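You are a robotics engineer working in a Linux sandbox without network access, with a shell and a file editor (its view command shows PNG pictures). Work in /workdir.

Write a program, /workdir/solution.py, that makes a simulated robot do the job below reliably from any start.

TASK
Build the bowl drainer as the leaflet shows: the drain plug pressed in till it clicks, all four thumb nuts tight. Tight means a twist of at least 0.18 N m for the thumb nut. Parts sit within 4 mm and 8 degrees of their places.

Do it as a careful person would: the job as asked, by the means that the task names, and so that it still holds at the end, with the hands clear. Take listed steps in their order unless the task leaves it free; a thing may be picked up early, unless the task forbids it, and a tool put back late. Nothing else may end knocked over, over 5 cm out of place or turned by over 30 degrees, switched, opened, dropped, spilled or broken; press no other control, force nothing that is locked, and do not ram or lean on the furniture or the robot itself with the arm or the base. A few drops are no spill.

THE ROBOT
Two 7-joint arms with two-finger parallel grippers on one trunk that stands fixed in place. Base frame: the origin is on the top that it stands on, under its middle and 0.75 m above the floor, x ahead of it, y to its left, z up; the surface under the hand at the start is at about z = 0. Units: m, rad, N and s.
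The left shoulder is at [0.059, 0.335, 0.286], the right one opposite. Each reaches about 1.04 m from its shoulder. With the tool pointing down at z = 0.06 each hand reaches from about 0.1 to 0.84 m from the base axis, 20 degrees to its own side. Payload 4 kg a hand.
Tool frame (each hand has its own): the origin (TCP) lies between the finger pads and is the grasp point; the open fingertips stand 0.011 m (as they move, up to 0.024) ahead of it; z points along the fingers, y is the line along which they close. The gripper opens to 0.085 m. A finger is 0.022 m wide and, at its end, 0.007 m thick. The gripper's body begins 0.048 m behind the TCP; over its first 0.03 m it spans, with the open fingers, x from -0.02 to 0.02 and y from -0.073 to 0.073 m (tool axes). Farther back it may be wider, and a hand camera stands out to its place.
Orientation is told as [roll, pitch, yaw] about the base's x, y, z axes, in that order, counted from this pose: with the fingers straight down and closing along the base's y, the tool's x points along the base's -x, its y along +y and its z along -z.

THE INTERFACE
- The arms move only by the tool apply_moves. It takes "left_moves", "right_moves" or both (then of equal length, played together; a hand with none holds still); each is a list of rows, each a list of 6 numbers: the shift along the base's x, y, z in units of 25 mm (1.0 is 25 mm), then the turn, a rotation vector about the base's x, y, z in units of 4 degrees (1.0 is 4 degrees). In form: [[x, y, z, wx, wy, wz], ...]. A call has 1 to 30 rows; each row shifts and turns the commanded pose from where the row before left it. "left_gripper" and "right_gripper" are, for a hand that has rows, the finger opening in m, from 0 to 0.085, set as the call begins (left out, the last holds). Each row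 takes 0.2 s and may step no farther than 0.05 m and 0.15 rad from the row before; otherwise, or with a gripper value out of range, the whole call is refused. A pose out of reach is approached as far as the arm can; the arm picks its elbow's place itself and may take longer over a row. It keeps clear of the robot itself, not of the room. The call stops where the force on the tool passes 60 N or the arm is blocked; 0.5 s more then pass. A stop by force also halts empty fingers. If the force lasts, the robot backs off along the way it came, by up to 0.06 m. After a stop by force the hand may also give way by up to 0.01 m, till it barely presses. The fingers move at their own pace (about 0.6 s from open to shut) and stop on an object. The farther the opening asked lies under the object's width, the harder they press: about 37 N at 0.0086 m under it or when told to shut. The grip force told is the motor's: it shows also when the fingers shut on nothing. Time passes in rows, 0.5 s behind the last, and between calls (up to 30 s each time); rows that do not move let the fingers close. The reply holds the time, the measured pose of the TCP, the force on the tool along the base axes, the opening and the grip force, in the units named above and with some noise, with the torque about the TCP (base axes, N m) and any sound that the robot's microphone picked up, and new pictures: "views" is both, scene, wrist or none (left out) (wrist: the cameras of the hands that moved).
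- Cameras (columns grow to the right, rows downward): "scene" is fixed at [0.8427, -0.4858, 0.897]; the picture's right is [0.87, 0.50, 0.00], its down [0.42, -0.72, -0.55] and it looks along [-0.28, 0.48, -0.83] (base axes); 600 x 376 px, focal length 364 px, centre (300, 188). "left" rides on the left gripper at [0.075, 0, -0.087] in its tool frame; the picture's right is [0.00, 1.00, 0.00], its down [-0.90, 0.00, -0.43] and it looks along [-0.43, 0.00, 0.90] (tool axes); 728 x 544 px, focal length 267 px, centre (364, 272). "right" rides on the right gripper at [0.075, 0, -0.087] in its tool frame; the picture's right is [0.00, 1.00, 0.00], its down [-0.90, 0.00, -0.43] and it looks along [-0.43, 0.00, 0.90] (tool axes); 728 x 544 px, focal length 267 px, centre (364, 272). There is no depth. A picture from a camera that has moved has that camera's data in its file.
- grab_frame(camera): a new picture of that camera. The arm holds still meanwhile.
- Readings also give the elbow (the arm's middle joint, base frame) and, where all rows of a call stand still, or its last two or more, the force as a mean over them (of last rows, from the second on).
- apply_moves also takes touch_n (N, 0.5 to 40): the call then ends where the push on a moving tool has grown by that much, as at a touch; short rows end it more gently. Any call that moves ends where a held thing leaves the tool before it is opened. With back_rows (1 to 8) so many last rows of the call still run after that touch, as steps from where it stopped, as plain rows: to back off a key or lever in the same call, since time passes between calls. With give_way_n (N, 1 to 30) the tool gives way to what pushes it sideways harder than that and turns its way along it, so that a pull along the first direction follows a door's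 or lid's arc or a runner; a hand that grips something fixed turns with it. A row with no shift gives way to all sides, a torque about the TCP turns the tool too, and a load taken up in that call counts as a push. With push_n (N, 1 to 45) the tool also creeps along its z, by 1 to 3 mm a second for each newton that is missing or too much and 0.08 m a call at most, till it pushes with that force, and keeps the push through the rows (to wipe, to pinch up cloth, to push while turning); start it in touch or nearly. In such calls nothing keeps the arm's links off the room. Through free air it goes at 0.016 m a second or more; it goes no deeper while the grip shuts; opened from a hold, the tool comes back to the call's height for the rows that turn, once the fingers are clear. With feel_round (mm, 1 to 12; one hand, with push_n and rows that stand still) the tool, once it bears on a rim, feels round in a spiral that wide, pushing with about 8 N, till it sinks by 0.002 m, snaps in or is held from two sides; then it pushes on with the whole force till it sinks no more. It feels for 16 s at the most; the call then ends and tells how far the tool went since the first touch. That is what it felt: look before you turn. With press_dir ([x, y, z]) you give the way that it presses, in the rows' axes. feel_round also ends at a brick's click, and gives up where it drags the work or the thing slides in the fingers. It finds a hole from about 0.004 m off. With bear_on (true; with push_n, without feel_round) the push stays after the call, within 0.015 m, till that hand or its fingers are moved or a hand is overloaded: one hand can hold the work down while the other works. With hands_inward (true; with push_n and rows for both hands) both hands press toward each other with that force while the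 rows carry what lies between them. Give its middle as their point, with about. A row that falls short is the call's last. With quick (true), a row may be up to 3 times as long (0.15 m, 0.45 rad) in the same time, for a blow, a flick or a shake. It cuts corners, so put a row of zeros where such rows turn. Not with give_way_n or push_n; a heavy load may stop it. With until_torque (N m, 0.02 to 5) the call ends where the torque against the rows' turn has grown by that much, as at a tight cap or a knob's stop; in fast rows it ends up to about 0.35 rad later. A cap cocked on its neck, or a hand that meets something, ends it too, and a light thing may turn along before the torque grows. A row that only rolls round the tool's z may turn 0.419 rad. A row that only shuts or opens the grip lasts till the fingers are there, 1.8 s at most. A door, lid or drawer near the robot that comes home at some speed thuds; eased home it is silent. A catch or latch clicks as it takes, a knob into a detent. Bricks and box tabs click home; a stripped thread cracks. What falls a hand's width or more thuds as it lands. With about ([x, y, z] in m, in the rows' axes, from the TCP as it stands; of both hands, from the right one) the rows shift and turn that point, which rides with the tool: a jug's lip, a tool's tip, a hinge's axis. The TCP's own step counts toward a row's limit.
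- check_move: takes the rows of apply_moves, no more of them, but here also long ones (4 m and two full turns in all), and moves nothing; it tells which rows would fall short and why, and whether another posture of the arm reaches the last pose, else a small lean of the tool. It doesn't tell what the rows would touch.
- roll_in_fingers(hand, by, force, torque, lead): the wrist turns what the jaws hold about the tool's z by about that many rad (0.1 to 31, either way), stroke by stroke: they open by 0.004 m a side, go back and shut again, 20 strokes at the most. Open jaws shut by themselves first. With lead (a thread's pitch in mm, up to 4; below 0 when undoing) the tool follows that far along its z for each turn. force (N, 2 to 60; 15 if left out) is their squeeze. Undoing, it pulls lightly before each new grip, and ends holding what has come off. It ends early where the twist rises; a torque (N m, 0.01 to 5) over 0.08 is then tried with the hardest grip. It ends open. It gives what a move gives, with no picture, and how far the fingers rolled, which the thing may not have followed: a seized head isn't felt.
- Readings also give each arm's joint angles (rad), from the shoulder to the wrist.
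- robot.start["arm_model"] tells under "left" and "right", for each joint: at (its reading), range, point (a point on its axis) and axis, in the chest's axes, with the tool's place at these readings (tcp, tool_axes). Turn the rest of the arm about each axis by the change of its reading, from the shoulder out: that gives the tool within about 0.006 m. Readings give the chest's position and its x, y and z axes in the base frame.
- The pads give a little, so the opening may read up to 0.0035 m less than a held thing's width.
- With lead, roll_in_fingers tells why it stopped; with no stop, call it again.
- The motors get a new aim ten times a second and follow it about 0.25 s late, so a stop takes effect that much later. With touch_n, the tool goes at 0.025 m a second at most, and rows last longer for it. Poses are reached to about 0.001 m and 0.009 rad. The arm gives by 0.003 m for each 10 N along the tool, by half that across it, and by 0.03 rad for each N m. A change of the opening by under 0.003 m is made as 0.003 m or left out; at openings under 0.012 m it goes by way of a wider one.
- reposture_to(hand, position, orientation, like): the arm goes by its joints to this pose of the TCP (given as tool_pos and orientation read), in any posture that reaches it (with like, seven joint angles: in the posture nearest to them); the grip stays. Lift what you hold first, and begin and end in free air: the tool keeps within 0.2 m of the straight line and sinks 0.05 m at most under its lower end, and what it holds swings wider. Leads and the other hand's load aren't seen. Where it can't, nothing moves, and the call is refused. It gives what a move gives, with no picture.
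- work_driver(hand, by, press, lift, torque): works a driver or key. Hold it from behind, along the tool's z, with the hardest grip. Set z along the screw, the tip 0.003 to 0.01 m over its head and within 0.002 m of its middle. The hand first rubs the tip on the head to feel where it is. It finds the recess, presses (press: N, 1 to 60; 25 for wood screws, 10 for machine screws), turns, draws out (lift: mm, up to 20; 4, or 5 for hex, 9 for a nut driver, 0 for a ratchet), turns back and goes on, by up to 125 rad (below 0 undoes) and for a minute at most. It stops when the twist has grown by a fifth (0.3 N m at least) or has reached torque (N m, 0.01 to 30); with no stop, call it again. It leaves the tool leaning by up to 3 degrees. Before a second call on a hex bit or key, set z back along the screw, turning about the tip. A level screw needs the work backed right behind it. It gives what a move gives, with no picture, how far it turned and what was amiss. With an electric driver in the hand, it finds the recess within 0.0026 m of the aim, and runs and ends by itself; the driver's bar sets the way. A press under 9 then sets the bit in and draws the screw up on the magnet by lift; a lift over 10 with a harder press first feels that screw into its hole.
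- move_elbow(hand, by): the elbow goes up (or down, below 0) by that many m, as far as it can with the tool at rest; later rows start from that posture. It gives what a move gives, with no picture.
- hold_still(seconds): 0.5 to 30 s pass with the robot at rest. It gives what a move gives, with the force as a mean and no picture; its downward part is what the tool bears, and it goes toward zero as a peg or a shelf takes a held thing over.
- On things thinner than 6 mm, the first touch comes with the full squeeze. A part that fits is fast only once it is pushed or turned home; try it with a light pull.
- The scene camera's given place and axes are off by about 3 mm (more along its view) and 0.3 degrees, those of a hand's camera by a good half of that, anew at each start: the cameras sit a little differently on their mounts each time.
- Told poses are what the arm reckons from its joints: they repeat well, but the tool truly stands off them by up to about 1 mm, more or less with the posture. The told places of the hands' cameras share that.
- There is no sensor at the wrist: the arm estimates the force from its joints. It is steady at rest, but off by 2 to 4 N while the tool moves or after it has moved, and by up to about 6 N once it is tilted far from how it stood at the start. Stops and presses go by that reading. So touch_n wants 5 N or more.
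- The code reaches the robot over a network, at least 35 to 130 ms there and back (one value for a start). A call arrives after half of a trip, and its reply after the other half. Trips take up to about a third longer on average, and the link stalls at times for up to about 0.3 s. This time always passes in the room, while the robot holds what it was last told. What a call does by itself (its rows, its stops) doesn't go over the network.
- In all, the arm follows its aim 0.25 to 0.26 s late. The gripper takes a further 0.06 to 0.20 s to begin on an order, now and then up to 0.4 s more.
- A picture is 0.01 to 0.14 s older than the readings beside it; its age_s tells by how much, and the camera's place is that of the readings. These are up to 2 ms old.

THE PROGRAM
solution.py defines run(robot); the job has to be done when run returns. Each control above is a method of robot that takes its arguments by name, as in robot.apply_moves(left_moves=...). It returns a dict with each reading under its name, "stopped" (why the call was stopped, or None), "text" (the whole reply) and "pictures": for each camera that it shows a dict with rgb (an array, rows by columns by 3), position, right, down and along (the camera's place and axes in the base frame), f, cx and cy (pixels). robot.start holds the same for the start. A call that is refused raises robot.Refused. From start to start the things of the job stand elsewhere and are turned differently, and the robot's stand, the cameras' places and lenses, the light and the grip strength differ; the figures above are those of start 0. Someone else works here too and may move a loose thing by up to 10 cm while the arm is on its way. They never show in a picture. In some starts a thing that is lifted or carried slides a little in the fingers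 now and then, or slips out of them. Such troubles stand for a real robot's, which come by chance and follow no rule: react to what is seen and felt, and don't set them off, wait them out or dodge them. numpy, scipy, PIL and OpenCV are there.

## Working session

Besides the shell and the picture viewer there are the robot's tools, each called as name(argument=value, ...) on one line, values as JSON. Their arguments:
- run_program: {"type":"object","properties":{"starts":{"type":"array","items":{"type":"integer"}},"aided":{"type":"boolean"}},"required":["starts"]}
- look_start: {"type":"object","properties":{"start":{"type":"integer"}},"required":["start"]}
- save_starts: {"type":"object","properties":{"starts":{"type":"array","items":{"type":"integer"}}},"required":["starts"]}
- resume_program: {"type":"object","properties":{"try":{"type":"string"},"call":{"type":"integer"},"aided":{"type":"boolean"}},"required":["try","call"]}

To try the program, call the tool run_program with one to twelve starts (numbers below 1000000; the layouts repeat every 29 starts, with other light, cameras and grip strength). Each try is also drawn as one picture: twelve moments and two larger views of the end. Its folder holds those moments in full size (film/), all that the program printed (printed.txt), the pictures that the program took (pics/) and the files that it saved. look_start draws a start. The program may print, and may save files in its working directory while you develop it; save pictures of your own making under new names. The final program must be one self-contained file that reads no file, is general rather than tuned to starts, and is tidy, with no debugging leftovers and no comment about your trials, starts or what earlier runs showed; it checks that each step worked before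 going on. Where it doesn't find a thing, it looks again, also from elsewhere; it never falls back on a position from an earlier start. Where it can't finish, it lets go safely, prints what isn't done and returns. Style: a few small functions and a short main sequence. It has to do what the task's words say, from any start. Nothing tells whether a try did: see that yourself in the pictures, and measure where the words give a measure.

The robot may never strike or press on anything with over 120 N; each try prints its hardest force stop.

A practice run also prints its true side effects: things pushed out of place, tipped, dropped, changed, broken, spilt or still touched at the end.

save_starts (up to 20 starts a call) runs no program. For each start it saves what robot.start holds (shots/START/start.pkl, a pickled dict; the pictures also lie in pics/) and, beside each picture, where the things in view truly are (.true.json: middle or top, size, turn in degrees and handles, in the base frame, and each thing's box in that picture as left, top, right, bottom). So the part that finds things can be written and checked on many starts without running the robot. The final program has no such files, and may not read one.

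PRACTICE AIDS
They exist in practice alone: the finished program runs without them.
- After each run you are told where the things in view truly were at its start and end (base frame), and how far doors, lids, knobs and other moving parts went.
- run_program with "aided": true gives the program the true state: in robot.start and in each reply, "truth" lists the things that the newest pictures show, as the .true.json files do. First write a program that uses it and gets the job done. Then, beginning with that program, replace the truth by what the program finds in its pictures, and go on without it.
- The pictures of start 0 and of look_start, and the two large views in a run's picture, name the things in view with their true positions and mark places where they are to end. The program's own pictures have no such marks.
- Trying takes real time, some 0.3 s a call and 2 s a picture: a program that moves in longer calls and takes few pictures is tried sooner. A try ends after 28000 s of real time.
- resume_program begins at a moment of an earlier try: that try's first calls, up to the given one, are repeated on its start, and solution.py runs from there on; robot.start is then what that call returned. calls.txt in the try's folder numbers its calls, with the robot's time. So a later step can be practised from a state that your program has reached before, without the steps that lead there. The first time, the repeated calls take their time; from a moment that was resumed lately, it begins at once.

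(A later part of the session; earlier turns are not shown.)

```bash
cd /workdir; ls; wc -l src/*.py; cat src/a_geom.py src/b_shape.py src/c_parts.py
```

```text
all.py
build.sh
cal.py
clean.sh
dev.py
dims.pkl
dims.py
dims0.pkl
lib.py
loads.pkl
mock.py
mont.py
pics
runs
shots
solution.py
src
start0
sum.sh
t1.py
t2.py
t3.py
t4.py
t5.py
t6.py
v
z_dev.py
   77 src/a_geom.py
  122 src/b_shape.py
  107 src/c_parts.py
  188 src/d_view.py
   84 src/e_find.py
   74 src/f_kinds.py
  125 src/g_arm.py
  195 src/h_world.py
   63 src/i_plan.py
  281 src/j_work.py
 1316 total
"""Builds the bowl drainer of the leaflet with two arms and their hand cameras."""
import collections
import functools
import itertools

import cv2
import numpy as np
from scipy.spatial import ConvexHull
from scipy.spatial.transform import Rotation

MM = 1e-3
UP = np.array([0.0, 0.0, 1.0])


# ---------------------------------------------------------------- poses

def rot(vector):
    return cv2.Rodrigues(np.asarray(vector, float))[0]


def rotvec(matrix):
    return Rotation.from_matrix(matrix[:3, :3]).as_rotvec()


def pose(position=(0, 0, 0), rotation=None):
    frame = np.eye(4)
    frame[:3, 3] = position
    if rotation is not None:
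        frame[:3, :3] = rotation
    return frame


def flat(x=0.0, y=0.0, z=0.0, yaw=0.0):
    return pose((x, y, z), rot(UP * yaw))


def inverse(frame):
    return pose(-frame[:3, :3].T @ frame[:3, 3], frame[:3, :3].T)


def carry(frame, points):
    return np.asarray(points, float) @ frame[:3, :3].T + frame[:3, 3]


def shifted(frame, shift):
    return pose(frame[:3, 3] + shift, frame[:3, :3])


def at_height(frame, height):
    return shifted(frame, UP * (height - frame[2, 3]))


def turned(frame, vector, about):
    """The frame, turned by a rotation vector about a point."""
    rotation = rot(vector)
    return pose(about + rotation @ (frame[:3, 3] - about), rotation @ frame[:3, :3])


def unit(vector):
    return vector / (np.linalg.norm(vector, axis=-1, keepdims=True) + 1e-12)


def angle(first, second):
    return np.arccos(np.clip(unit(first) @ unit(second), -1, 1))


def heading(frame):
    return np.arctan2(frame[1, 0], frame[0, 0])


def apart(first, second):
    return np.linalg.norm(first[:3, 3] - second[:3, 3])


def twist(first, second):
    return np.linalg.norm(rotvec(first[:3, :3] @ second[:3, :3].T))


# ---------------------------------------------------------------- shapes (drawn in mm)

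LIGHT, TEAL, DARK, HOLE, STEEL = range(5)


def rect(size_x, size_y, z, x=0.0, y=0.0):
    return [(x + a * size_x / 2, y + b * size_y / 2, z) for a, b in ((-1, -1), (1, -1), (1, 1), (-1, 1))]


def ring(diameter, z, x=0.0, y=0.0, sides=16):
    turns = np.arange(sides) * 2 * np.pi / sides
    return [(x + diameter / 2 * np.cos(a), y + diameter / 2 * np.sin(a), z) for a in turns]


def block(size_x, size_y, low, high, x=0.0, y=0.0):
    return rect(size_x, size_y, low, x, y) + rect(size_x, size_y, high, x, y)


class Shape:
    """Convex solids, with the edges that a camera can see on them."""

    def __init__(self):
        self.solids, self.edges = [], []

    def solid(self, corners, colour, edges=True):
        corners = np.array(corners, float) * MM
        hull = ConvexHull(corners)
        _, first = np.unique(hull.equations.round(5) + 0.0, axis=0, return_index=True)
        self.solids.append((hull.equations[first], corners[hull.vertices], colour))
        for face, others in enumerate(hull.neighbors if edges else []):
            for k, other in enumerate(others):
                normals = hull.equations[[face, other], :3]
                if other > face and normals[0] @ normals[1] < 0.9999:
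                    self.edges.append((*corners[np.delete(hull.simplices[face], k)], *normals, colour))
        return self

    def outline(self, corners, normal, colour):
        """A closed line on a face, counter-clockwise seen from outside."""
        corners, normal = np.array(corners, float) * MM, np.array(normal, float)
        for start, end in zip(corners, np.roll(corners, -1, 0)):
            self.edges.append((start, end, normal, normal, colour))
        return self

    def prism(self, corners, height, colour):
        """The edges of an upright prism whose counter-clockwise outline need not be convex."""
        corners = np.array(corners, float) * MM
        ends, rise = np.roll(corners, -1, 0), UP * height * MM
        sides = unit(np.cross(ends - corners, UP))
        for start, end, side, before in zip(corners, ends, sides, np.roll(sides, 1, 0)):
            self.edges += [(start, end, side, -UP, colour), (start + rise, end + rise, side, UP, colour),
                           (start, start + rise, side, before, colour)]
        return self

    def bore(self, diameter, low, high, x=0.0, y=0.0):
        self.outline(ring(diameter, high, x, y, 12), UP, HOLE)
        return self.outline(ring(diameter, low, x, y, 12)[::-1], -UP, HOLE)

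    def wire(self, path, diameter, across, colour):
        """A round wire along a path that lies square to the direction across."""
        path, across = np.array(path, float), np.array(across, float)
        for start, end in zip(path, path[1:]):
            other = np.cross(unit(end - start), across)
            spokes = [across * np.cos(a) + other * np.sin(a) for a in np.arange(12) * np.pi / 6]
            self.solid([p + s * diameter / 2 for p in (start, end) for s in spokes[::2]], colour, False)
            for k, spoke in enumerate(spokes):
                normals = unit(spoke + spokes[k - 1]), unit(spoke + spokes[(k + 1) % 12])
                ends = [(p + spoke * diameter * 0.505) * MM for p in (start, end)]
                self.edges.append((*ends, *normals, colour))
        return self

    def done(self, spacing=2.5):
        """Spreads points along the edges."""
        starts, ends, left, right, colour = (np.array(column) for column in zip(*self.edges))
        lengths = np.linalg.norm(ends - starts, axis=1) / MM
        counts = np.ceil(lengths / spacing - 0.01).astype(int)
        edge = np.repeat(np.arange(len(counts)), counts)
        share = np.concatenate([(np.arange(n) + 0.5) / n for n in counts])
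        self.points = starts[edge] + share[:, None] * (ends - starts)[edge]
        self.along, self.colour = unit(ends - starts)[edge], colour[edge]
        self.left, self.right = left[edge], right[edge]
        self.worth = (np.minimum(1, np.sqrt(20 / lengths)) * lengths / counts / spacing)[edge]
        self.sharp = (self.left * self.right).sum(1)
        self.sharp = (self.sharp < 0.8) | (self.sharp > 0.9999)
        self.corners = np.vstack([corners for _, corners, _ in self.solids])
        self.low, self.high = self.corners.min(0), self.corners.max(0)
        self.middle = (self.low + self.high) / 2
        cells = np.vstack([self.corners, self.points])
        self.hull_points = cells[np.unique(np.round(cells / (1.5 * spacing * MM)), axis=0, return_index=True)[1]]
        self.radius = np.linalg.norm(self.corners - self.middle, axis=1).max()
        self.planes = np.vstack([planes for planes, _, _ in self.solids]).astype(np.float32)
        self.firsts = np.cumsum([0] + [len(planes) for planes, _, _ in self.solids[:-1]])
        return self

    def crossings(self, points, rays, margin=-0.1 * MM):
        """How far along each ray it enters and leaves each solid (all in the shape's frame)."""
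        height = self.planes[:, :3] @ points.T.astype(np.float32) + self.planes[:, 3:] - margin
        rate = self.planes[:, :3] @ rays.T.astype(np.float32) + 1e-9
        crossing = -height / rate
        return (np.maximum.reduceat(np.where(rate < 0, crossing, 0), self.firsts),
                np.minimum.reduceat(np.where(rate > 0, crossing, 1), self.firsts))

    def hides(self, points, eye):
        """Which of the points lie behind a solid, seen from the eye (both in the shape's frame)."""
        rays, offsets = unit(eye - points), self.middle - points
        near = np.linalg.norm(offsets - (offsets * rays).sum(1, keepdims=True) * rays, axis=1) < self.radius
        hidden = np.zeros(len(points), bool)
        if near.any():
            enter, leave = self.crossings(points[near], rays[near])
            hidden[near] = (leave > np.maximum(enter, 0)).any(0)
        return hidden

    def top_under(self, points, place, margin=0.0):
        """The height of the placed shape's top at these points of the bench; 0 beside it."""
        enter, leave = self.crossings(carry(inverse(place), points * [1, 1, 0] + UP / 2), -place[2:3, :3], margin)
        return np.where(leave > enter, 0.5 - enter, 0).max(0)

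    def clearance(self, points):
        """About how far each point (in the shape's frame) lies outside the solids."""
        height = self.planes[:, :3] @ points.T.astype(np.float32) + self.planes[:, 3:]
        return np.maximum.reduceat(height, self.firsts).min(0)


def finger_tip(gap):
    """How far the fingertips stand ahead of the tool's origin."""
    return np.sqrt(0.0575 ** 2 - (gap / 2 - 0.0055) ** 2) - 0.033


@functools.lru_cache(maxsize=None)
def gripper(gap):
    """The hand at an opening of so many mm, in the tool's frame."""
    shape, half, tip = Shape(), gap / 2, finger_tip(gap * MM) / MM
    for side in (-1, 1):
        def plate(width, *outline):
            shape.solid([(x, side * (half + y), tip - z) for x in (-width / 2, width / 2) for y, z in outline], DARK)
        plate(22, (0, 0), (7, 0), (7, 38), (0, 38))
        plate(15, (7, 10), (12, 11), (14, 45), (7, 45))
        plate(27, (3, 40), (13, 38), (31, 51), (31, 62), (3, 52))
        plate(39, (2, 42), (13, 42), (20 - half, 77 + tip), (7 - half, 77 + tip))
        plate(27, (20, 52), (31, 52), (58 - 0.7 * half, 88 + tip), (44 - 0.7 * half, 88 + tip))
    shape.solid(block(30, 36, -70, -48), DARK).solid(ring(76, -62, sides=8) + ring(94, -95, sides=8), DARK)
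    return shape.done(5)


def wrist():
    """The wrist and its camera, in the tool's frame."""
    return Shape().solid(ring(96, -95, sides=8) + ring(96, -350, sides=8), DARK).solid(
        block(66, 46, -125, -76, 62), DARK).done(8)


def finger_marks():
    """The bright strips and the dark holes on the open fingers, which show how the camera sits."""
    shape = Shape().solid(block(1, 1, -200, -199), DARK, False)
    for side in (-1, 1):
        strip = [(11, side * y, z) for y, z in ((44.11, -26.06), (44.11, 8.62), (49.56, 8.62), (49.56, -26.06))]
        shape.outline(strip[::side], (1, 0, 0), HOLE)
        for y, z in ((29.56, -57.66), (23.96, -64.22)):
            shape.outline([(19.5, side * y + a, z + b) for a, b, _ in ring(2.23, 0, sides=12)], (1, 0, 0), HOLE)
    return shape.done(1.5)


SOCKETS = [(x, y) for x in (70, -140) for y in (64, -64)]
RIBS = [(-87, 0), (-35, 0), (17, 0)]
POCKET, DRAIN = (123, 35), (123, -45)


def tray():
    shape = Shape().solid(block(319, 169, 0, 6), LIGHT, False)
    for side in (-1, 1):
        shape.solid(block(320, 4, 0, 15.6, 0, side * 83), LIGHT).solid(block(4, 162, 0, 15.6, side * 158), LIGHT)
        shape.solid(block(59, 3.2, 6, 18, POCKET[0], POCKET[1] + side * 27.9), LIGHT)
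        shape.solid(block(3.2, 52.6, 6, 18, POCKET[0] + side * 27.9, POCKET[1]), LIGHT)
    for spot in SOCKETS:
        shape.solid(block(24, 24, 6, 30, *spot), LIGHT).outline(rect(13.2, 13.2, 30, *spot), UP, HOLE)
    for spot in RIBS:
        shape.solid(rect(6, 28, 6, *spot) + rect(4.5, 27, 15, *spot), LIGHT)
    shape.solid(ring(30, 6, *DRAIN) + ring(30, 18, *DRAIN), LIGHT).outline(ring(20, 18, *DRAIN), UP, HOLE)
    return shape.done()


def hoop():
    half = [(0, 30, 14.6)] + [(0, 14.6 + 15.4 * np.cos(a), 50.9 + 15.4 * np.sin(a)) for a in np.arange(4) * np.pi / 6]
    path = half + [(0, -y, z) for _, y, z in half[::-1]]
    return Shape().solid(block(13.8, 71.8, 0, 14.6), TEAL).wire(path, 3.6, (1, 0, 0), LIGHT).done()


def plug():
    return Shape().solid(ring(29, 8) + ring(27.4, 20.8), DARK).solid(ring(17, 0) + ring(18.8, 8), DARK).done()


def holder():
    return Shape().solid(block(51.6, 51.6, 0, 69.5), TEAL).outline(rect(45.8, 45.8, 69.5), UP, LIGHT).done()


def divider():
    shape, plate = Shape(), rect(52.8, 3, 0) + block(60.8, 3, 8, 65.5) + rect(24.3, 3, 83.7)
    for yaw in (-np.pi / 4, np.pi / 4):
        shape.solid(carry(flat(yaw=yaw), plate), LIGHT)
    return shape.done()


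def leg():
    shape = Shape().solid(block(13.2, 13.2, 8.5, 119.8), LIGHT).solid(block(13, 13, 0, 8.5), LIGHT)
    return shape.wire([(0, 0, 119.8), (0, 0, 149)], 4.9, (1, 0, 0), STEEL).solid(ring(3, 149) + ring(3, 154), STEEL, False).done()


def shelf():
    shape = Shape()
    for y in (-64, 64):
        shape.solid(block(224.6, 15.2, 0, 11.3, 0, y), LIGHT).bore(7, 0, 11.3, 105, y).bore(7, 0, 11.3, -105, y)
    for x in np.arange(-4, 5) * 22:
        shape.wire([(x, -56.4, 7), (x, 56.4, 7)], 2.9, (1, 0, 0), LIGHT)
    return shape.done(3)


def rail():
    return Shape().solid(block(14.5, 145, 0, 12.9), LIGHT).bore(7.4, 0, 12.9, 0, 64).bore(7.4, 0, 12.9, 0, -64).done()


def nut():
    star = [point for k in range(8) for point in carry(flat(yaw=k * np.pi / 4), [
        (12.6, -0.85, 3.8), (12.6, 0.85, 3.8), (10.55, 4.37, 3.8)])]
    shape = Shape().solid(ring(22.8, 3.8) + ring(22.8, 16), TEAL, False).prism(star, 12.2, TEAL)
    return shape.solid(ring(14, 0) + ring(14, 3.8), TEAL).bore(6.4, 0, 16).done(2)


def mat():
    return Shape().solid(block(880, 320, 0, 6), DARK).done(6)
```

```bash
cd /workdir; cat src/d_view.py src/e_find.py src/f_kinds.py
```

```text
# ---------------------------------------------------------------- seeing

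CAMERA = pose((0.0751, 0, -0.0873), np.array([[0, -0.90251, -0.43067], [1, 0, 0], [0, -0.43067, 0.90251]]))
SWELL = 0.5  # px by which blur and glare may make an outline look wider or narrower


def told_place(picture):
    axes = np.column_stack([picture["right"], picture["down"], picture["along"]])
    return pose(picture["position"], Rotation.from_matrix(axes).as_matrix())


def tealness(colours):
    return np.clip((colours[..., 1] - colours[..., 0]) / (colours[..., 1] + 8) * 4 - 0.8, 0, 1)


class View:
    """One picture, with the camera's place and the parts of it that the own hand leaves free."""

    def __init__(self, picture, frame, tool=None, gap=None):
        self.frame, self.back, self.tool = frame, inverse(frame), tool
        self.focal, self.centre = picture["f"], np.array([picture["cx"], picture["cy"]]) - 0.5
        self.image = cv2.GaussianBlur(np.asarray(picture["rgb"], np.float32), (0, 0), 0.6)
        self.size = np.array(self.image.shape[1::-1])
        self.free = np.zeros(self.image.shape[:2], np.uint8)
        self.free[2:-2, 2:-2] = 1
        if tool is not None:
            self.free = self.without([(gripper(round(gap / MM)), tool)], 2)

    def project(self, points):
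        local = carry(self.back, points)
        depth = np.maximum(local[..., 2], 0.005)
        return local[..., :2] / depth[..., None] * self.focal + self.centre, depth

    def without(self, bodies, margin):
        """The free part of the picture, less what these placed shapes cover."""
        free = self.free.copy()
        for shape, place in bodies:
            for _, corners, _ in shape.solids:
                outline = cv2.convexHull(self.project(carry(place, corners))[0].round().astype(np.int32))
                cv2.fillConvexPoly(free, outline, 0)
                cv2.polylines(free, [outline], True, 0, 2 * margin)
        return free

    def shows(self, shape, place):
        """The share of a shape that lies in the free part of the picture."""
        return self.pick(self.free, self.project(carry(place, shape.points[::7]))[0]).mean()

    def pick(self, table, pixels):
        """The table's entries at these pixels; those outside the picture get its border's."""
        spots = np.clip(pixels + 0.5, 0, self.size - 1).astype(np.int32)
        return table[spots[..., 1], spots[..., 0]]

    def sample(self, pixels):
        return cv2.remap(self.image, pixels.astype(np.float32), None, cv2.INTER_LINEAR, borderMode=cv2.BORDER_REPLICATE)

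    def edges(self, shape, place, others=(), most=400):
        """The edge points of a shape that this picture would show."""
        eye = self.frame[:3, 3]
        own_eye = carry(inverse(place), eye)
        rays = unit(own_eye - shape.points)
        left, right = (shape.left * rays).sum(1), (shape.right * rays).sum(1)
        rim = left * right < 0
        shown = np.flatnonzero(rim | shape.sharp & (np.minimum(left, right) > 0.12))
        pixels, _ = self.project(carry(place, shape.points[shown]))
        shown = shown[self.pick(self.free, pixels) > 0]
        shown = shown[np.unique(np.linspace(0, len(shown) - 1, min(len(shown), int(1.5 * most))).astype(int))]
        shown = shown[~shape.hides(shape.points[shown], own_eye)]
        for other, where in in_the_way(others, carry(place, shape.middle), shape.radius, eye):
            back = inverse(where)
            shown = shown[~other.hides(carry(back @ place, shape.points[shown]), carry(back, eye))]
        return Edges(self, shape, place, shown, rim[shown])


def in_the_way(bodies, middle, radius, eye):
    """Those placed shapes that may stand between a ball and the eye."""
    for shape, place in bodies:
        offset, ray = carry(place, shape.middle) - middle, eye - middle
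        if np.linalg.norm(offset - np.clip(offset @ ray / (ray @ ray), 0, 1) * ray) < radius + shape.radius:
            yield shape, place


class Edges:
    """Edge points in one picture, with the way out of the shape across each."""

    def __init__(self, view, shape, place, shown, rim):
        points, along, colour = shape.points[shown], shape.along[shown], shape.colour[shown]
        outward = np.where((colour == HOLE)[:, None], np.cross(along, shape.left[shown]),
                           shape.left[shown] + shape.right[shown])
        self.view, self.colour, self.rim = view, colour, rim
        self.points = carry(place, points)
        self.pixels, self.depth = view.project(self.points)
        step = view.project(carry(place, points + along * MM))[0] - self.pixels
        out = view.project(carry(place, points + outward * 0.1 * MM))[0] - self.pixels
        self.tangent = unit(step)
        self.normal = self.tangent[:, ::-1] * [1, -1]
        self.normal *= np.where((self.normal * out).sum(1, keepdims=True) < 0, -1, 1)
        self.weight = np.clip(np.linalg.norm(step, axis=1) * self.depth / (view.focal * MM), 0, 1)
        self.weight *= np.where(rim | (colour == HOLE), 1.0, 0.5) * shape.worth[shown]

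    def slopes(self, about):
        """How far each point moves across its edge (px) with a shift, and a turn about a point."""
        frame = self.view.frame
        lean = (self.normal * (self.pixels - self.view.centre)).sum(1, keepdims=True)
        shift = (self.view.focal * self.normal @ frame[:3, :2].T - lean * frame[:3, 2]) / self.depth[:, None]
        return np.hstack([shift, np.cross(self.points - about, shift)])

    def contrast(self, reach):
        """The picture's contrast across each edge, at whole pixels from -reach to reach."""
        line = self.pixels[:, None] + np.arange(-reach - 1, reach + 2)[:, None] * self.normal[:, None]
        colours = sum(self.view.sample(line + side * self.tangent[:, None]) for side in (-1.2, 0, 1.2)) / 3
        fall = colours[:, :-2] - colours[:, 2:]
        strength = np.sqrt((fall ** 2).mean(2))
        wrong = np.where((self.colour == HOLE)[:, None], fall.sum(2) > 0,
                         (self.rim & (self.colour == TEAL))[:, None] & (fall[..., 1] - fall[..., 0] < 0.5))
        level = 2.0 + 0.035 * colours[:, 1:-1].mean(2)
        return np.where(wrong, 0.15, 1) * strength / level * self.view.pick(self.view.free, line[:, 1:-1])

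    def painted(self):
        """Whether the picture has the shape's colour just inside each point of its outline."""
        inner, outer = self.view.sample(self.pixels[:, None] + np.array([[-2.0], [2.5]]) * self.normal[:, None]).swapaxes(0, 1)
        ratio, teal = (inner.mean(1) + 4) / (outer.mean(1) + 4), tealness(inner) > 0.2
        return ~self.rim | np.select([self.colour == TEAL, self.colour == LIGHT, self.colour == DARK],
                                     [teal, (ratio > 0.5) & ~teal, (ratio < 1.2) & ~teal], True)

    def match(self, reach):
        """The offset (px) of the picture's edge that best goes with each point, and the trust in it."""
        span = int(np.ceil(2 * reach)) + 1
        contrast = self.contrast(span)
        before, here, after = contrast[:, :-2], contrast[:, 1:-1], contrast[:, 2:]
        offsets = np.arange(1 - span, span) + 0.5 * (after - before) / np.maximum(2 * here - before - after, 1e-6)
        trust = np.where((here >= before) & (here > after), here ** 2 / (here ** 2 + 1.5 ** 2), 0)
        trust *= np.exp(-0.5 * (offsets / reach) ** 2)
        best = np.arange(len(trust)), trust.argmax(1)
        return np.where(trust[best] > 0, offsets[best], 0), trust[best]


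def nudged(place, change, about):
    return shifted(turned(place, change[3:], about), change[:3])


def spread(shift, turn, frame=None):
    """A matrix whose columns are the likely errors of a pose: mm and degrees, in a frame's axes."""
    sizes = np.diag(np.r_[np.broadcast_to(shift, 3) * MM, np.radians(np.broadcast_to(turn, 3))])
    return sizes if frame is None else np.kron(np.eye(2), frame[:3, :3]) @ sizes


def best_change(sets, about, errors, rng):
    """Searches the changes of a pose, in units of its likely errors, for the best lie on the pictures' edges."""
    slopes = np.vstack([edges.slopes(about) for edges in sets]) @ errors
    weight = np.concatenate([edges.weight for edges in sets]).astype(np.float32)
    reach = int(np.clip(3 * np.median(np.linalg.norm(slopes, axis=1)), 4, 40))
    contrast = np.vstack([edges.contrast(reach) for edges in sets])
    worth = (contrast ** 2 / (contrast ** 2 + 2.5 ** 2)).astype(np.float32)
    worth = np.pad(worth, ((0, 0), (1, 1)), constant_values=worth.mean())
    rows = np.arange(len(worth)) * worth.shape[1]
    tries = rng.normal(size=(1200, 6))
    for size in (0.4, 0.2, 0.1, 0.05, 0):
        table = cv2.GaussianBlur(worth, (0, 1), max(0.3, size * reach / 6), borderType=cv2.BORDER_REPLICATE).ravel()
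        spots = np.clip((tries @ slopes.T).astype(np.float32) + (reach + 1.5), 0, 2 * reach + 2).astype(np.int32)
        score = table[spots + rows] @ weight / weight.sum() - 0.002 * (tries ** 2).sum(1)
        best = tries[np.argsort(-score)[:20]]
        tries = np.vstack([best, np.repeat(best, 20, 0) + size * rng.normal(size=(400, 6))])
    return best[0]


def fit(shape, guess, views, errors, others=(), search=True, about=None):
    """The pose near a guess in which a shape's edges lie on those of the pictures, and how well they do."""
    place, total, rng, quality = guess, np.zeros(6), np.random.default_rng(0), 0.0
    about = carry(guess, shape.middle) if about is None else about
    for reach in [0, 0][:2 * search] + [2.0, 1.5, 1.2, 1.0]:
        most = (500 if reach else 250) // len(views) + 30
        sets = [edges for edges in (view.edges(shape, place, others, most) for view in views) if len(edges.rim)]
        if sum(len(edges.rim) for edges in sets) < 12:
            return place, 0.0
        if reach:
            slopes = np.vstack([np.c_[edges.slopes(about) @ errors, SWELL * edges.rim] for edges in sets])
            weight = np.concatenate([edges.weight for edges in sets])
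            offsets, trust = np.hstack([edges.match(reach) for edges in sets])
            quality = trust * np.concatenate([edges.painted() for edges in sets]) @ weight / weight.sum()
            weighted = slopes.T * trust * weight * min(1.0, 100 / weight.sum()) * 2
            total += np.linalg.solve(weighted @ slopes + np.eye(7), weighted @ offsets - np.r_[total, 0])[:6]
        else:
            size = 0.35 if total.any() else 1.0
            total += size * best_change(sets, about, errors * size, rng)
        place = nudged(guess, errors @ total, about)
    return place, quality


# ---------------------------------------------------------------- finding things

class Evidence:
    """What several pictures show at each height over a patch of the table, laid out as maps."""

    def __init__(self, views, known, frame, size, cell=2 * MM):
        self.views = [(view, view.without(known, 1)) for view in views]
        self.frame, self.cell, self.levels = frame, cell, {}
        self.counts = np.round(np.array(size) / cell).astype(int)
        self.corner = -np.array(size) / 2

    def level(self, height):
        """Maps at a height (mm): edges facing eight ways, then teal, bright and dark."""
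        if height not in self.levels:
            maps, weights = np.zeros((11, *self.counts[::-1]), np.float32), 0.15
            grid = np.array([[self.cell, 0, self.corner[0]], [0, self.cell, self.corner[1]], [0, 0, height * MM], [0, 0, 1]])
            for view, unknown in self.views:
                lens = np.array([[view.focal, 0, view.centre[0]], [0, view.focal, view.centre[1]], [0, 0, 1]])
                warp = lens @ (view.back @ self.frame)[:3] @ grid
                depth = warp[2] @ np.stack(np.broadcast_arrays(*np.ogrid[:self.counts[1], :self.counts[0]][::-1], 1), 1)
                image, free = (cv2.warpPerspective(source, warp, tuple(self.counts), flags=cv2.WARP_INVERSE_MAP | cv2.INTER_LINEAR)
                               for source in (view.image, unknown))
                weight = (free * (depth > 0.03) / (0.5 + (depth / 0.4) ** 2)).astype(np.float32)
                maps += weight * self.features(image)
                weights = weights + weight
            self.levels[height] = (maps / weights * 255).astype(np.uint8)
        return self.levels[height]

    @staticmethod
    def features(image):
        grey = image @ np.float32([0.45, 0.35, 0.2])
        dx, dy = (cv2.Sobel(grey, cv2.CV_32F, *way) / (4 * (2 + 0.035 * grey)) for way in ((1, 0), (0, 1)))
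        power = dx * dx + dy * dy + 1e-6
        strength = 1 / (power + 2.0 ** 2) / power ** 2
        maps = []
        for way in np.arange(8) * np.pi / 8:
            across = (np.float32(np.cos(way)) * dx + np.float32(np.sin(way)) * dy) ** 2
            maps.append(across * across * across * strength)
        ratio = (grey + 3) / (cv2.blur(grey, (25, 25)) + 3)
        return np.array(maps + [tealness(image), np.clip(ratio * 2 - 1.2, 0, 1), np.clip(2.2 - ratio * 2.2, 0, 1)])

    def candidates(self, shape, rest, turn, count, allowed=None):
        """The likeliest poses of a shape that lies as in rest, turned about the vertical by up to turn."""
        points, ways, tops, colours = template(shape, rest)
        step = min(np.radians(15), 2.2 * self.cell / np.linalg.norm(points[:, :2], axis=1).max())
        margin = int(np.abs(points[:, :2]).max() * 1.5 / self.cell) + 2
        heights = (np.round(np.r_[points[:, 2], tops[:, 2]] / (4 * MM)) * 4 + 2).astype(int)
        padded = {h: np.pad(self.level(h), ((0, 0), (margin, margin), (margin, margin))) for h in set(heights)}
        best, best_yaw = np.zeros(self.counts[::-1], np.uint16), np.zeros(self.counts[::-1], np.float32)
        for yaw in np.linspace(0, turn, int(np.ceil(turn / step)), endpoint=False):
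            cells = np.round(carry(flat(yaw=yaw), np.vstack([points, tops]))[:, :2] / self.cell).astype(int) + margin
            layers = np.r_[np.round((ways + yaw) / (np.pi / 8)).astype(int) % 8, 8 + colours]
            score = np.zeros_like(best)
            for (x, y), height, layer in zip(cells, heights, layers):
                score += padded[height][layer, y:y + best.shape[0], x:x + best.shape[1]]
            best_yaw[score > best] = yaw
            best = np.maximum(best, score)
        if allowed:
            rows, columns = np.indices(best.shape)
            best *= allowed(carry(self.frame, np.dstack([self.corner + np.dstack([columns, rows]) * self.cell, 0 * rows])))
        rows, columns = np.nonzero(best == cv2.dilate(best, np.ones((9, 9), np.uint8)))
        order = np.argsort(-best[rows, columns].astype(int))[:count]
        return [(best[y, x] / 255 / len(heights),
                 self.frame @ flat(*(self.corner + np.array([x, y]) * self.cell), 0, best_yaw[y, x]) @ rest)
                for y, x in zip(rows[order], columns[order])]


def template(shape, rest, count=48):
    """A shape from above: edge points with the ways they face, and points on its top with their colours."""
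    eye = carry(inverse(rest), UP * 10)
    left, right = (shape.left @ rest[2, :3]), (shape.right @ rest[2, :3])
    along = shape.along @ rest[:3, :3].T
    good = (np.maximum(left, right) > 0.1) & ((np.minimum(left, right) < 0.1) | shape.sharp) & (np.abs(along[:, 2]) < 0.8)
    good &= ~shape.hides(shape.points, eye) & (shape.colour != STEEL)
    shares = np.cumsum(shape.worth * good)
    chosen = np.searchsorted(shares, (np.arange(count) + 0.5) / count * shares[-1])
    points = carry(rest, shape.points[chosen])
    inside = shape.points[chosen] - 2.5 * MM * np.where((left < right)[chosen, None], shape.left[chosen], shape.right[chosen])
    painted = np.flatnonzero((shape.colour[chosen] == shape.solids[0][2]) & (shape.clearance(inside) < 0.5 * MM))[::2]
    tops = carry(rest, inside[painted])
    colours = np.full(len(tops), {TEAL: 0, LIGHT: 1, DARK: 2}[shape.solids[0][2]])
    return points, np.arctan2(along[chosen, 1], along[chosen, 0]) + np.pi / 2, tops, colours



# ---------------------------------------------------------------- the kinds of parts

X, Y = np.eye(3)[:2]
MAT = 6 * MM
Hold = collections.namedtuple("Hold", "tool width opening cost")


def holds(centre, closing, width, opening, leans, depths, cost=0.0):
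    """Tool poses on an upright part (mm): leaning about the closing line, the tips so far past a point."""
    for lean, depth, side in itertools.product(sorted({*leans, *(-np.array(leans))}), depths, (1, -1)):
        ahead = rot(closing * np.radians(lean)) @ -UP
        origin = np.array(centre) * MM + ahead * (depth * MM - finger_tip(width * MM))
        tool = pose(origin, np.column_stack([np.cross(side * closing, ahead), side * closing, ahead]))
        foot_hidden = max(0.0, 0.3 - angle((tool @ CAMERA)[:3, 3], UP)) * 10
        yield Hold(tool, width * MM, opening * MM, cost + foot_hidden + abs(abs(lean) - leans[0]) / 20 + (depths[0] - depth) / 4)


class Kind:
    """A kind of part: its shape, how often that repeats round its axis, how it can lie and how it can be held."""

    def __init__(self, name, shape, repeats, leans, entry=0, fitting=(), righting=()):
        self.name, self.shape, self.repeats, self.entry = name, shape, repeats, entry * MM
        self.twins = [flat(yaw=2 * np.pi * k / repeats) for k in range(repeats)]
        self.holds = self.distinct(itertools.chain(*fitting))
        self.all_holds = self.holds + self.distinct(itertools.chain(*righting))
        self.rests = []
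        for lean in leans:
            turn = pose(rotation=rot(Y * np.radians(lean)))
            x, y, _ = carry(turn, shape.middle)
            self.rests.append(shifted(turn, (-x, -y, MAT - carry(turn, shape.corners)[:, 2].min())))

    def distinct(self, ways):
        kept = []
        for hold in ways:
            if all(np.abs(self.twins @ hold.tool - other.tool).max((1, 2)).min() > 1e-6 for other in kept):
                kept.append(hold)
        return kept


FLATS, PLATE = rot(UP * np.pi / 8) @ Y, unit(Y - X)
TRAY = Kind("drip tray", tray(), 1, [0])
HOOP = Kind("wire hoop", hoop(), 2, [0, 94], 9,
            [holds((0, 0, 7.5), X, 13.8, 30, (0, 10, 20), (5, 3, 1)), holds((0, 0, 7.5), X, 13.8, 24, (0, 10), (5, 3), 1)],
            [holds((0, 0, 8), Y, 71.8, 85, (45, 30, 60), (7, 4, 1, -2))])
PLUG = Kind("drain plug", plug(), 8, [0, 92, 180], 8,
            [holds((0, 0, 13), Y, 29, 45, (0, 15, 30, 45, 60), (5, 3, 1))],
            [holds((0, 0, 13), Y, 29, 45, (135,), (5, 3, 1))])
HOLDER = Kind("spoon holder", holder(), 4, [0, 90, 180], 12,
              [holds((0, 0, 58), Y, 51.6, 70, (0, 15, 30, 45, 60), (10,))],
              [holds((0, 0, 35), Y, 51.6, 70, (45, 135), (10,))])
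DIVIDER = Kind("cross divider", divider(), 4, [0, 90], 67,
               [holds((12, 12, 75), PLATE, 3, 16, (0, 15), (5, 3))],
               [holds((13.5, 13.5, 55), PLATE, 3, 16, (45, 30, 60), (7, 4))])
LEG = Kind("rack leg", leg(), 4, [90], 24,
           [holds((0, 0, height), Y, 12.7, 30, (45, 35, 55), (-1, -3), cost) for height, cost in ((85, 0), (100, 0.5))])
SHELF = Kind("wire shelf", shelf(), 2, [0], 34,
             [holds((x, y, 7), X, 47, 62, (0, 10, 20), (5, 3.5, 2), (x + abs(y)) / 15) for x in (0, 22) for y in (0, -20, 20)])
RAIL = Kind("side rail", rail(), 2, [0, 90], 23,
            [holds((0, y, 6.5), X, 14.5, 30, (0, 15, 30), (4, 2, 0), y / 15) for y in (0, 25)])
NUT = Kind("thumb nut", nut(), 8, [0, 40, 90, 180], 10,
           [holds((0, 0, 10), FLATS, 24.6, 40, (0,), (4.5, 3, 1.5))],
           [holds((0, 0, 10), FLATS, 24.6, 40, (25, 45, 65, 135), (4, 1.5, -1))])
KIT = {TRAY: 1, SHELF: 1, HOLDER: 1, HOOP: 3, LEG: 4, RAIL: 2, NUT: 4, DIVIDER: 1, PLUG: 1}


def seats(spots, height):
    return [flat(x * MM, y * MM, height * MM) for x, y in spots]


LEAFLET_STEPS = [(HOOP, seats(RIBS, 6)), (PLUG, seats([DRAIN], 13.5)), (HOLDER, seats([POCKET], 6)),
                 (DIVIDER, seats([POCKET], 9)), (LEG, seats(SOCKETS, 6)), (SHELF, seats([(-35, 0)], 126)),
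                 (RAIL, seats([(70, 0), (-140, 0)], 137.3)), (NUT, seats(SOCKETS, 150.2))]
```

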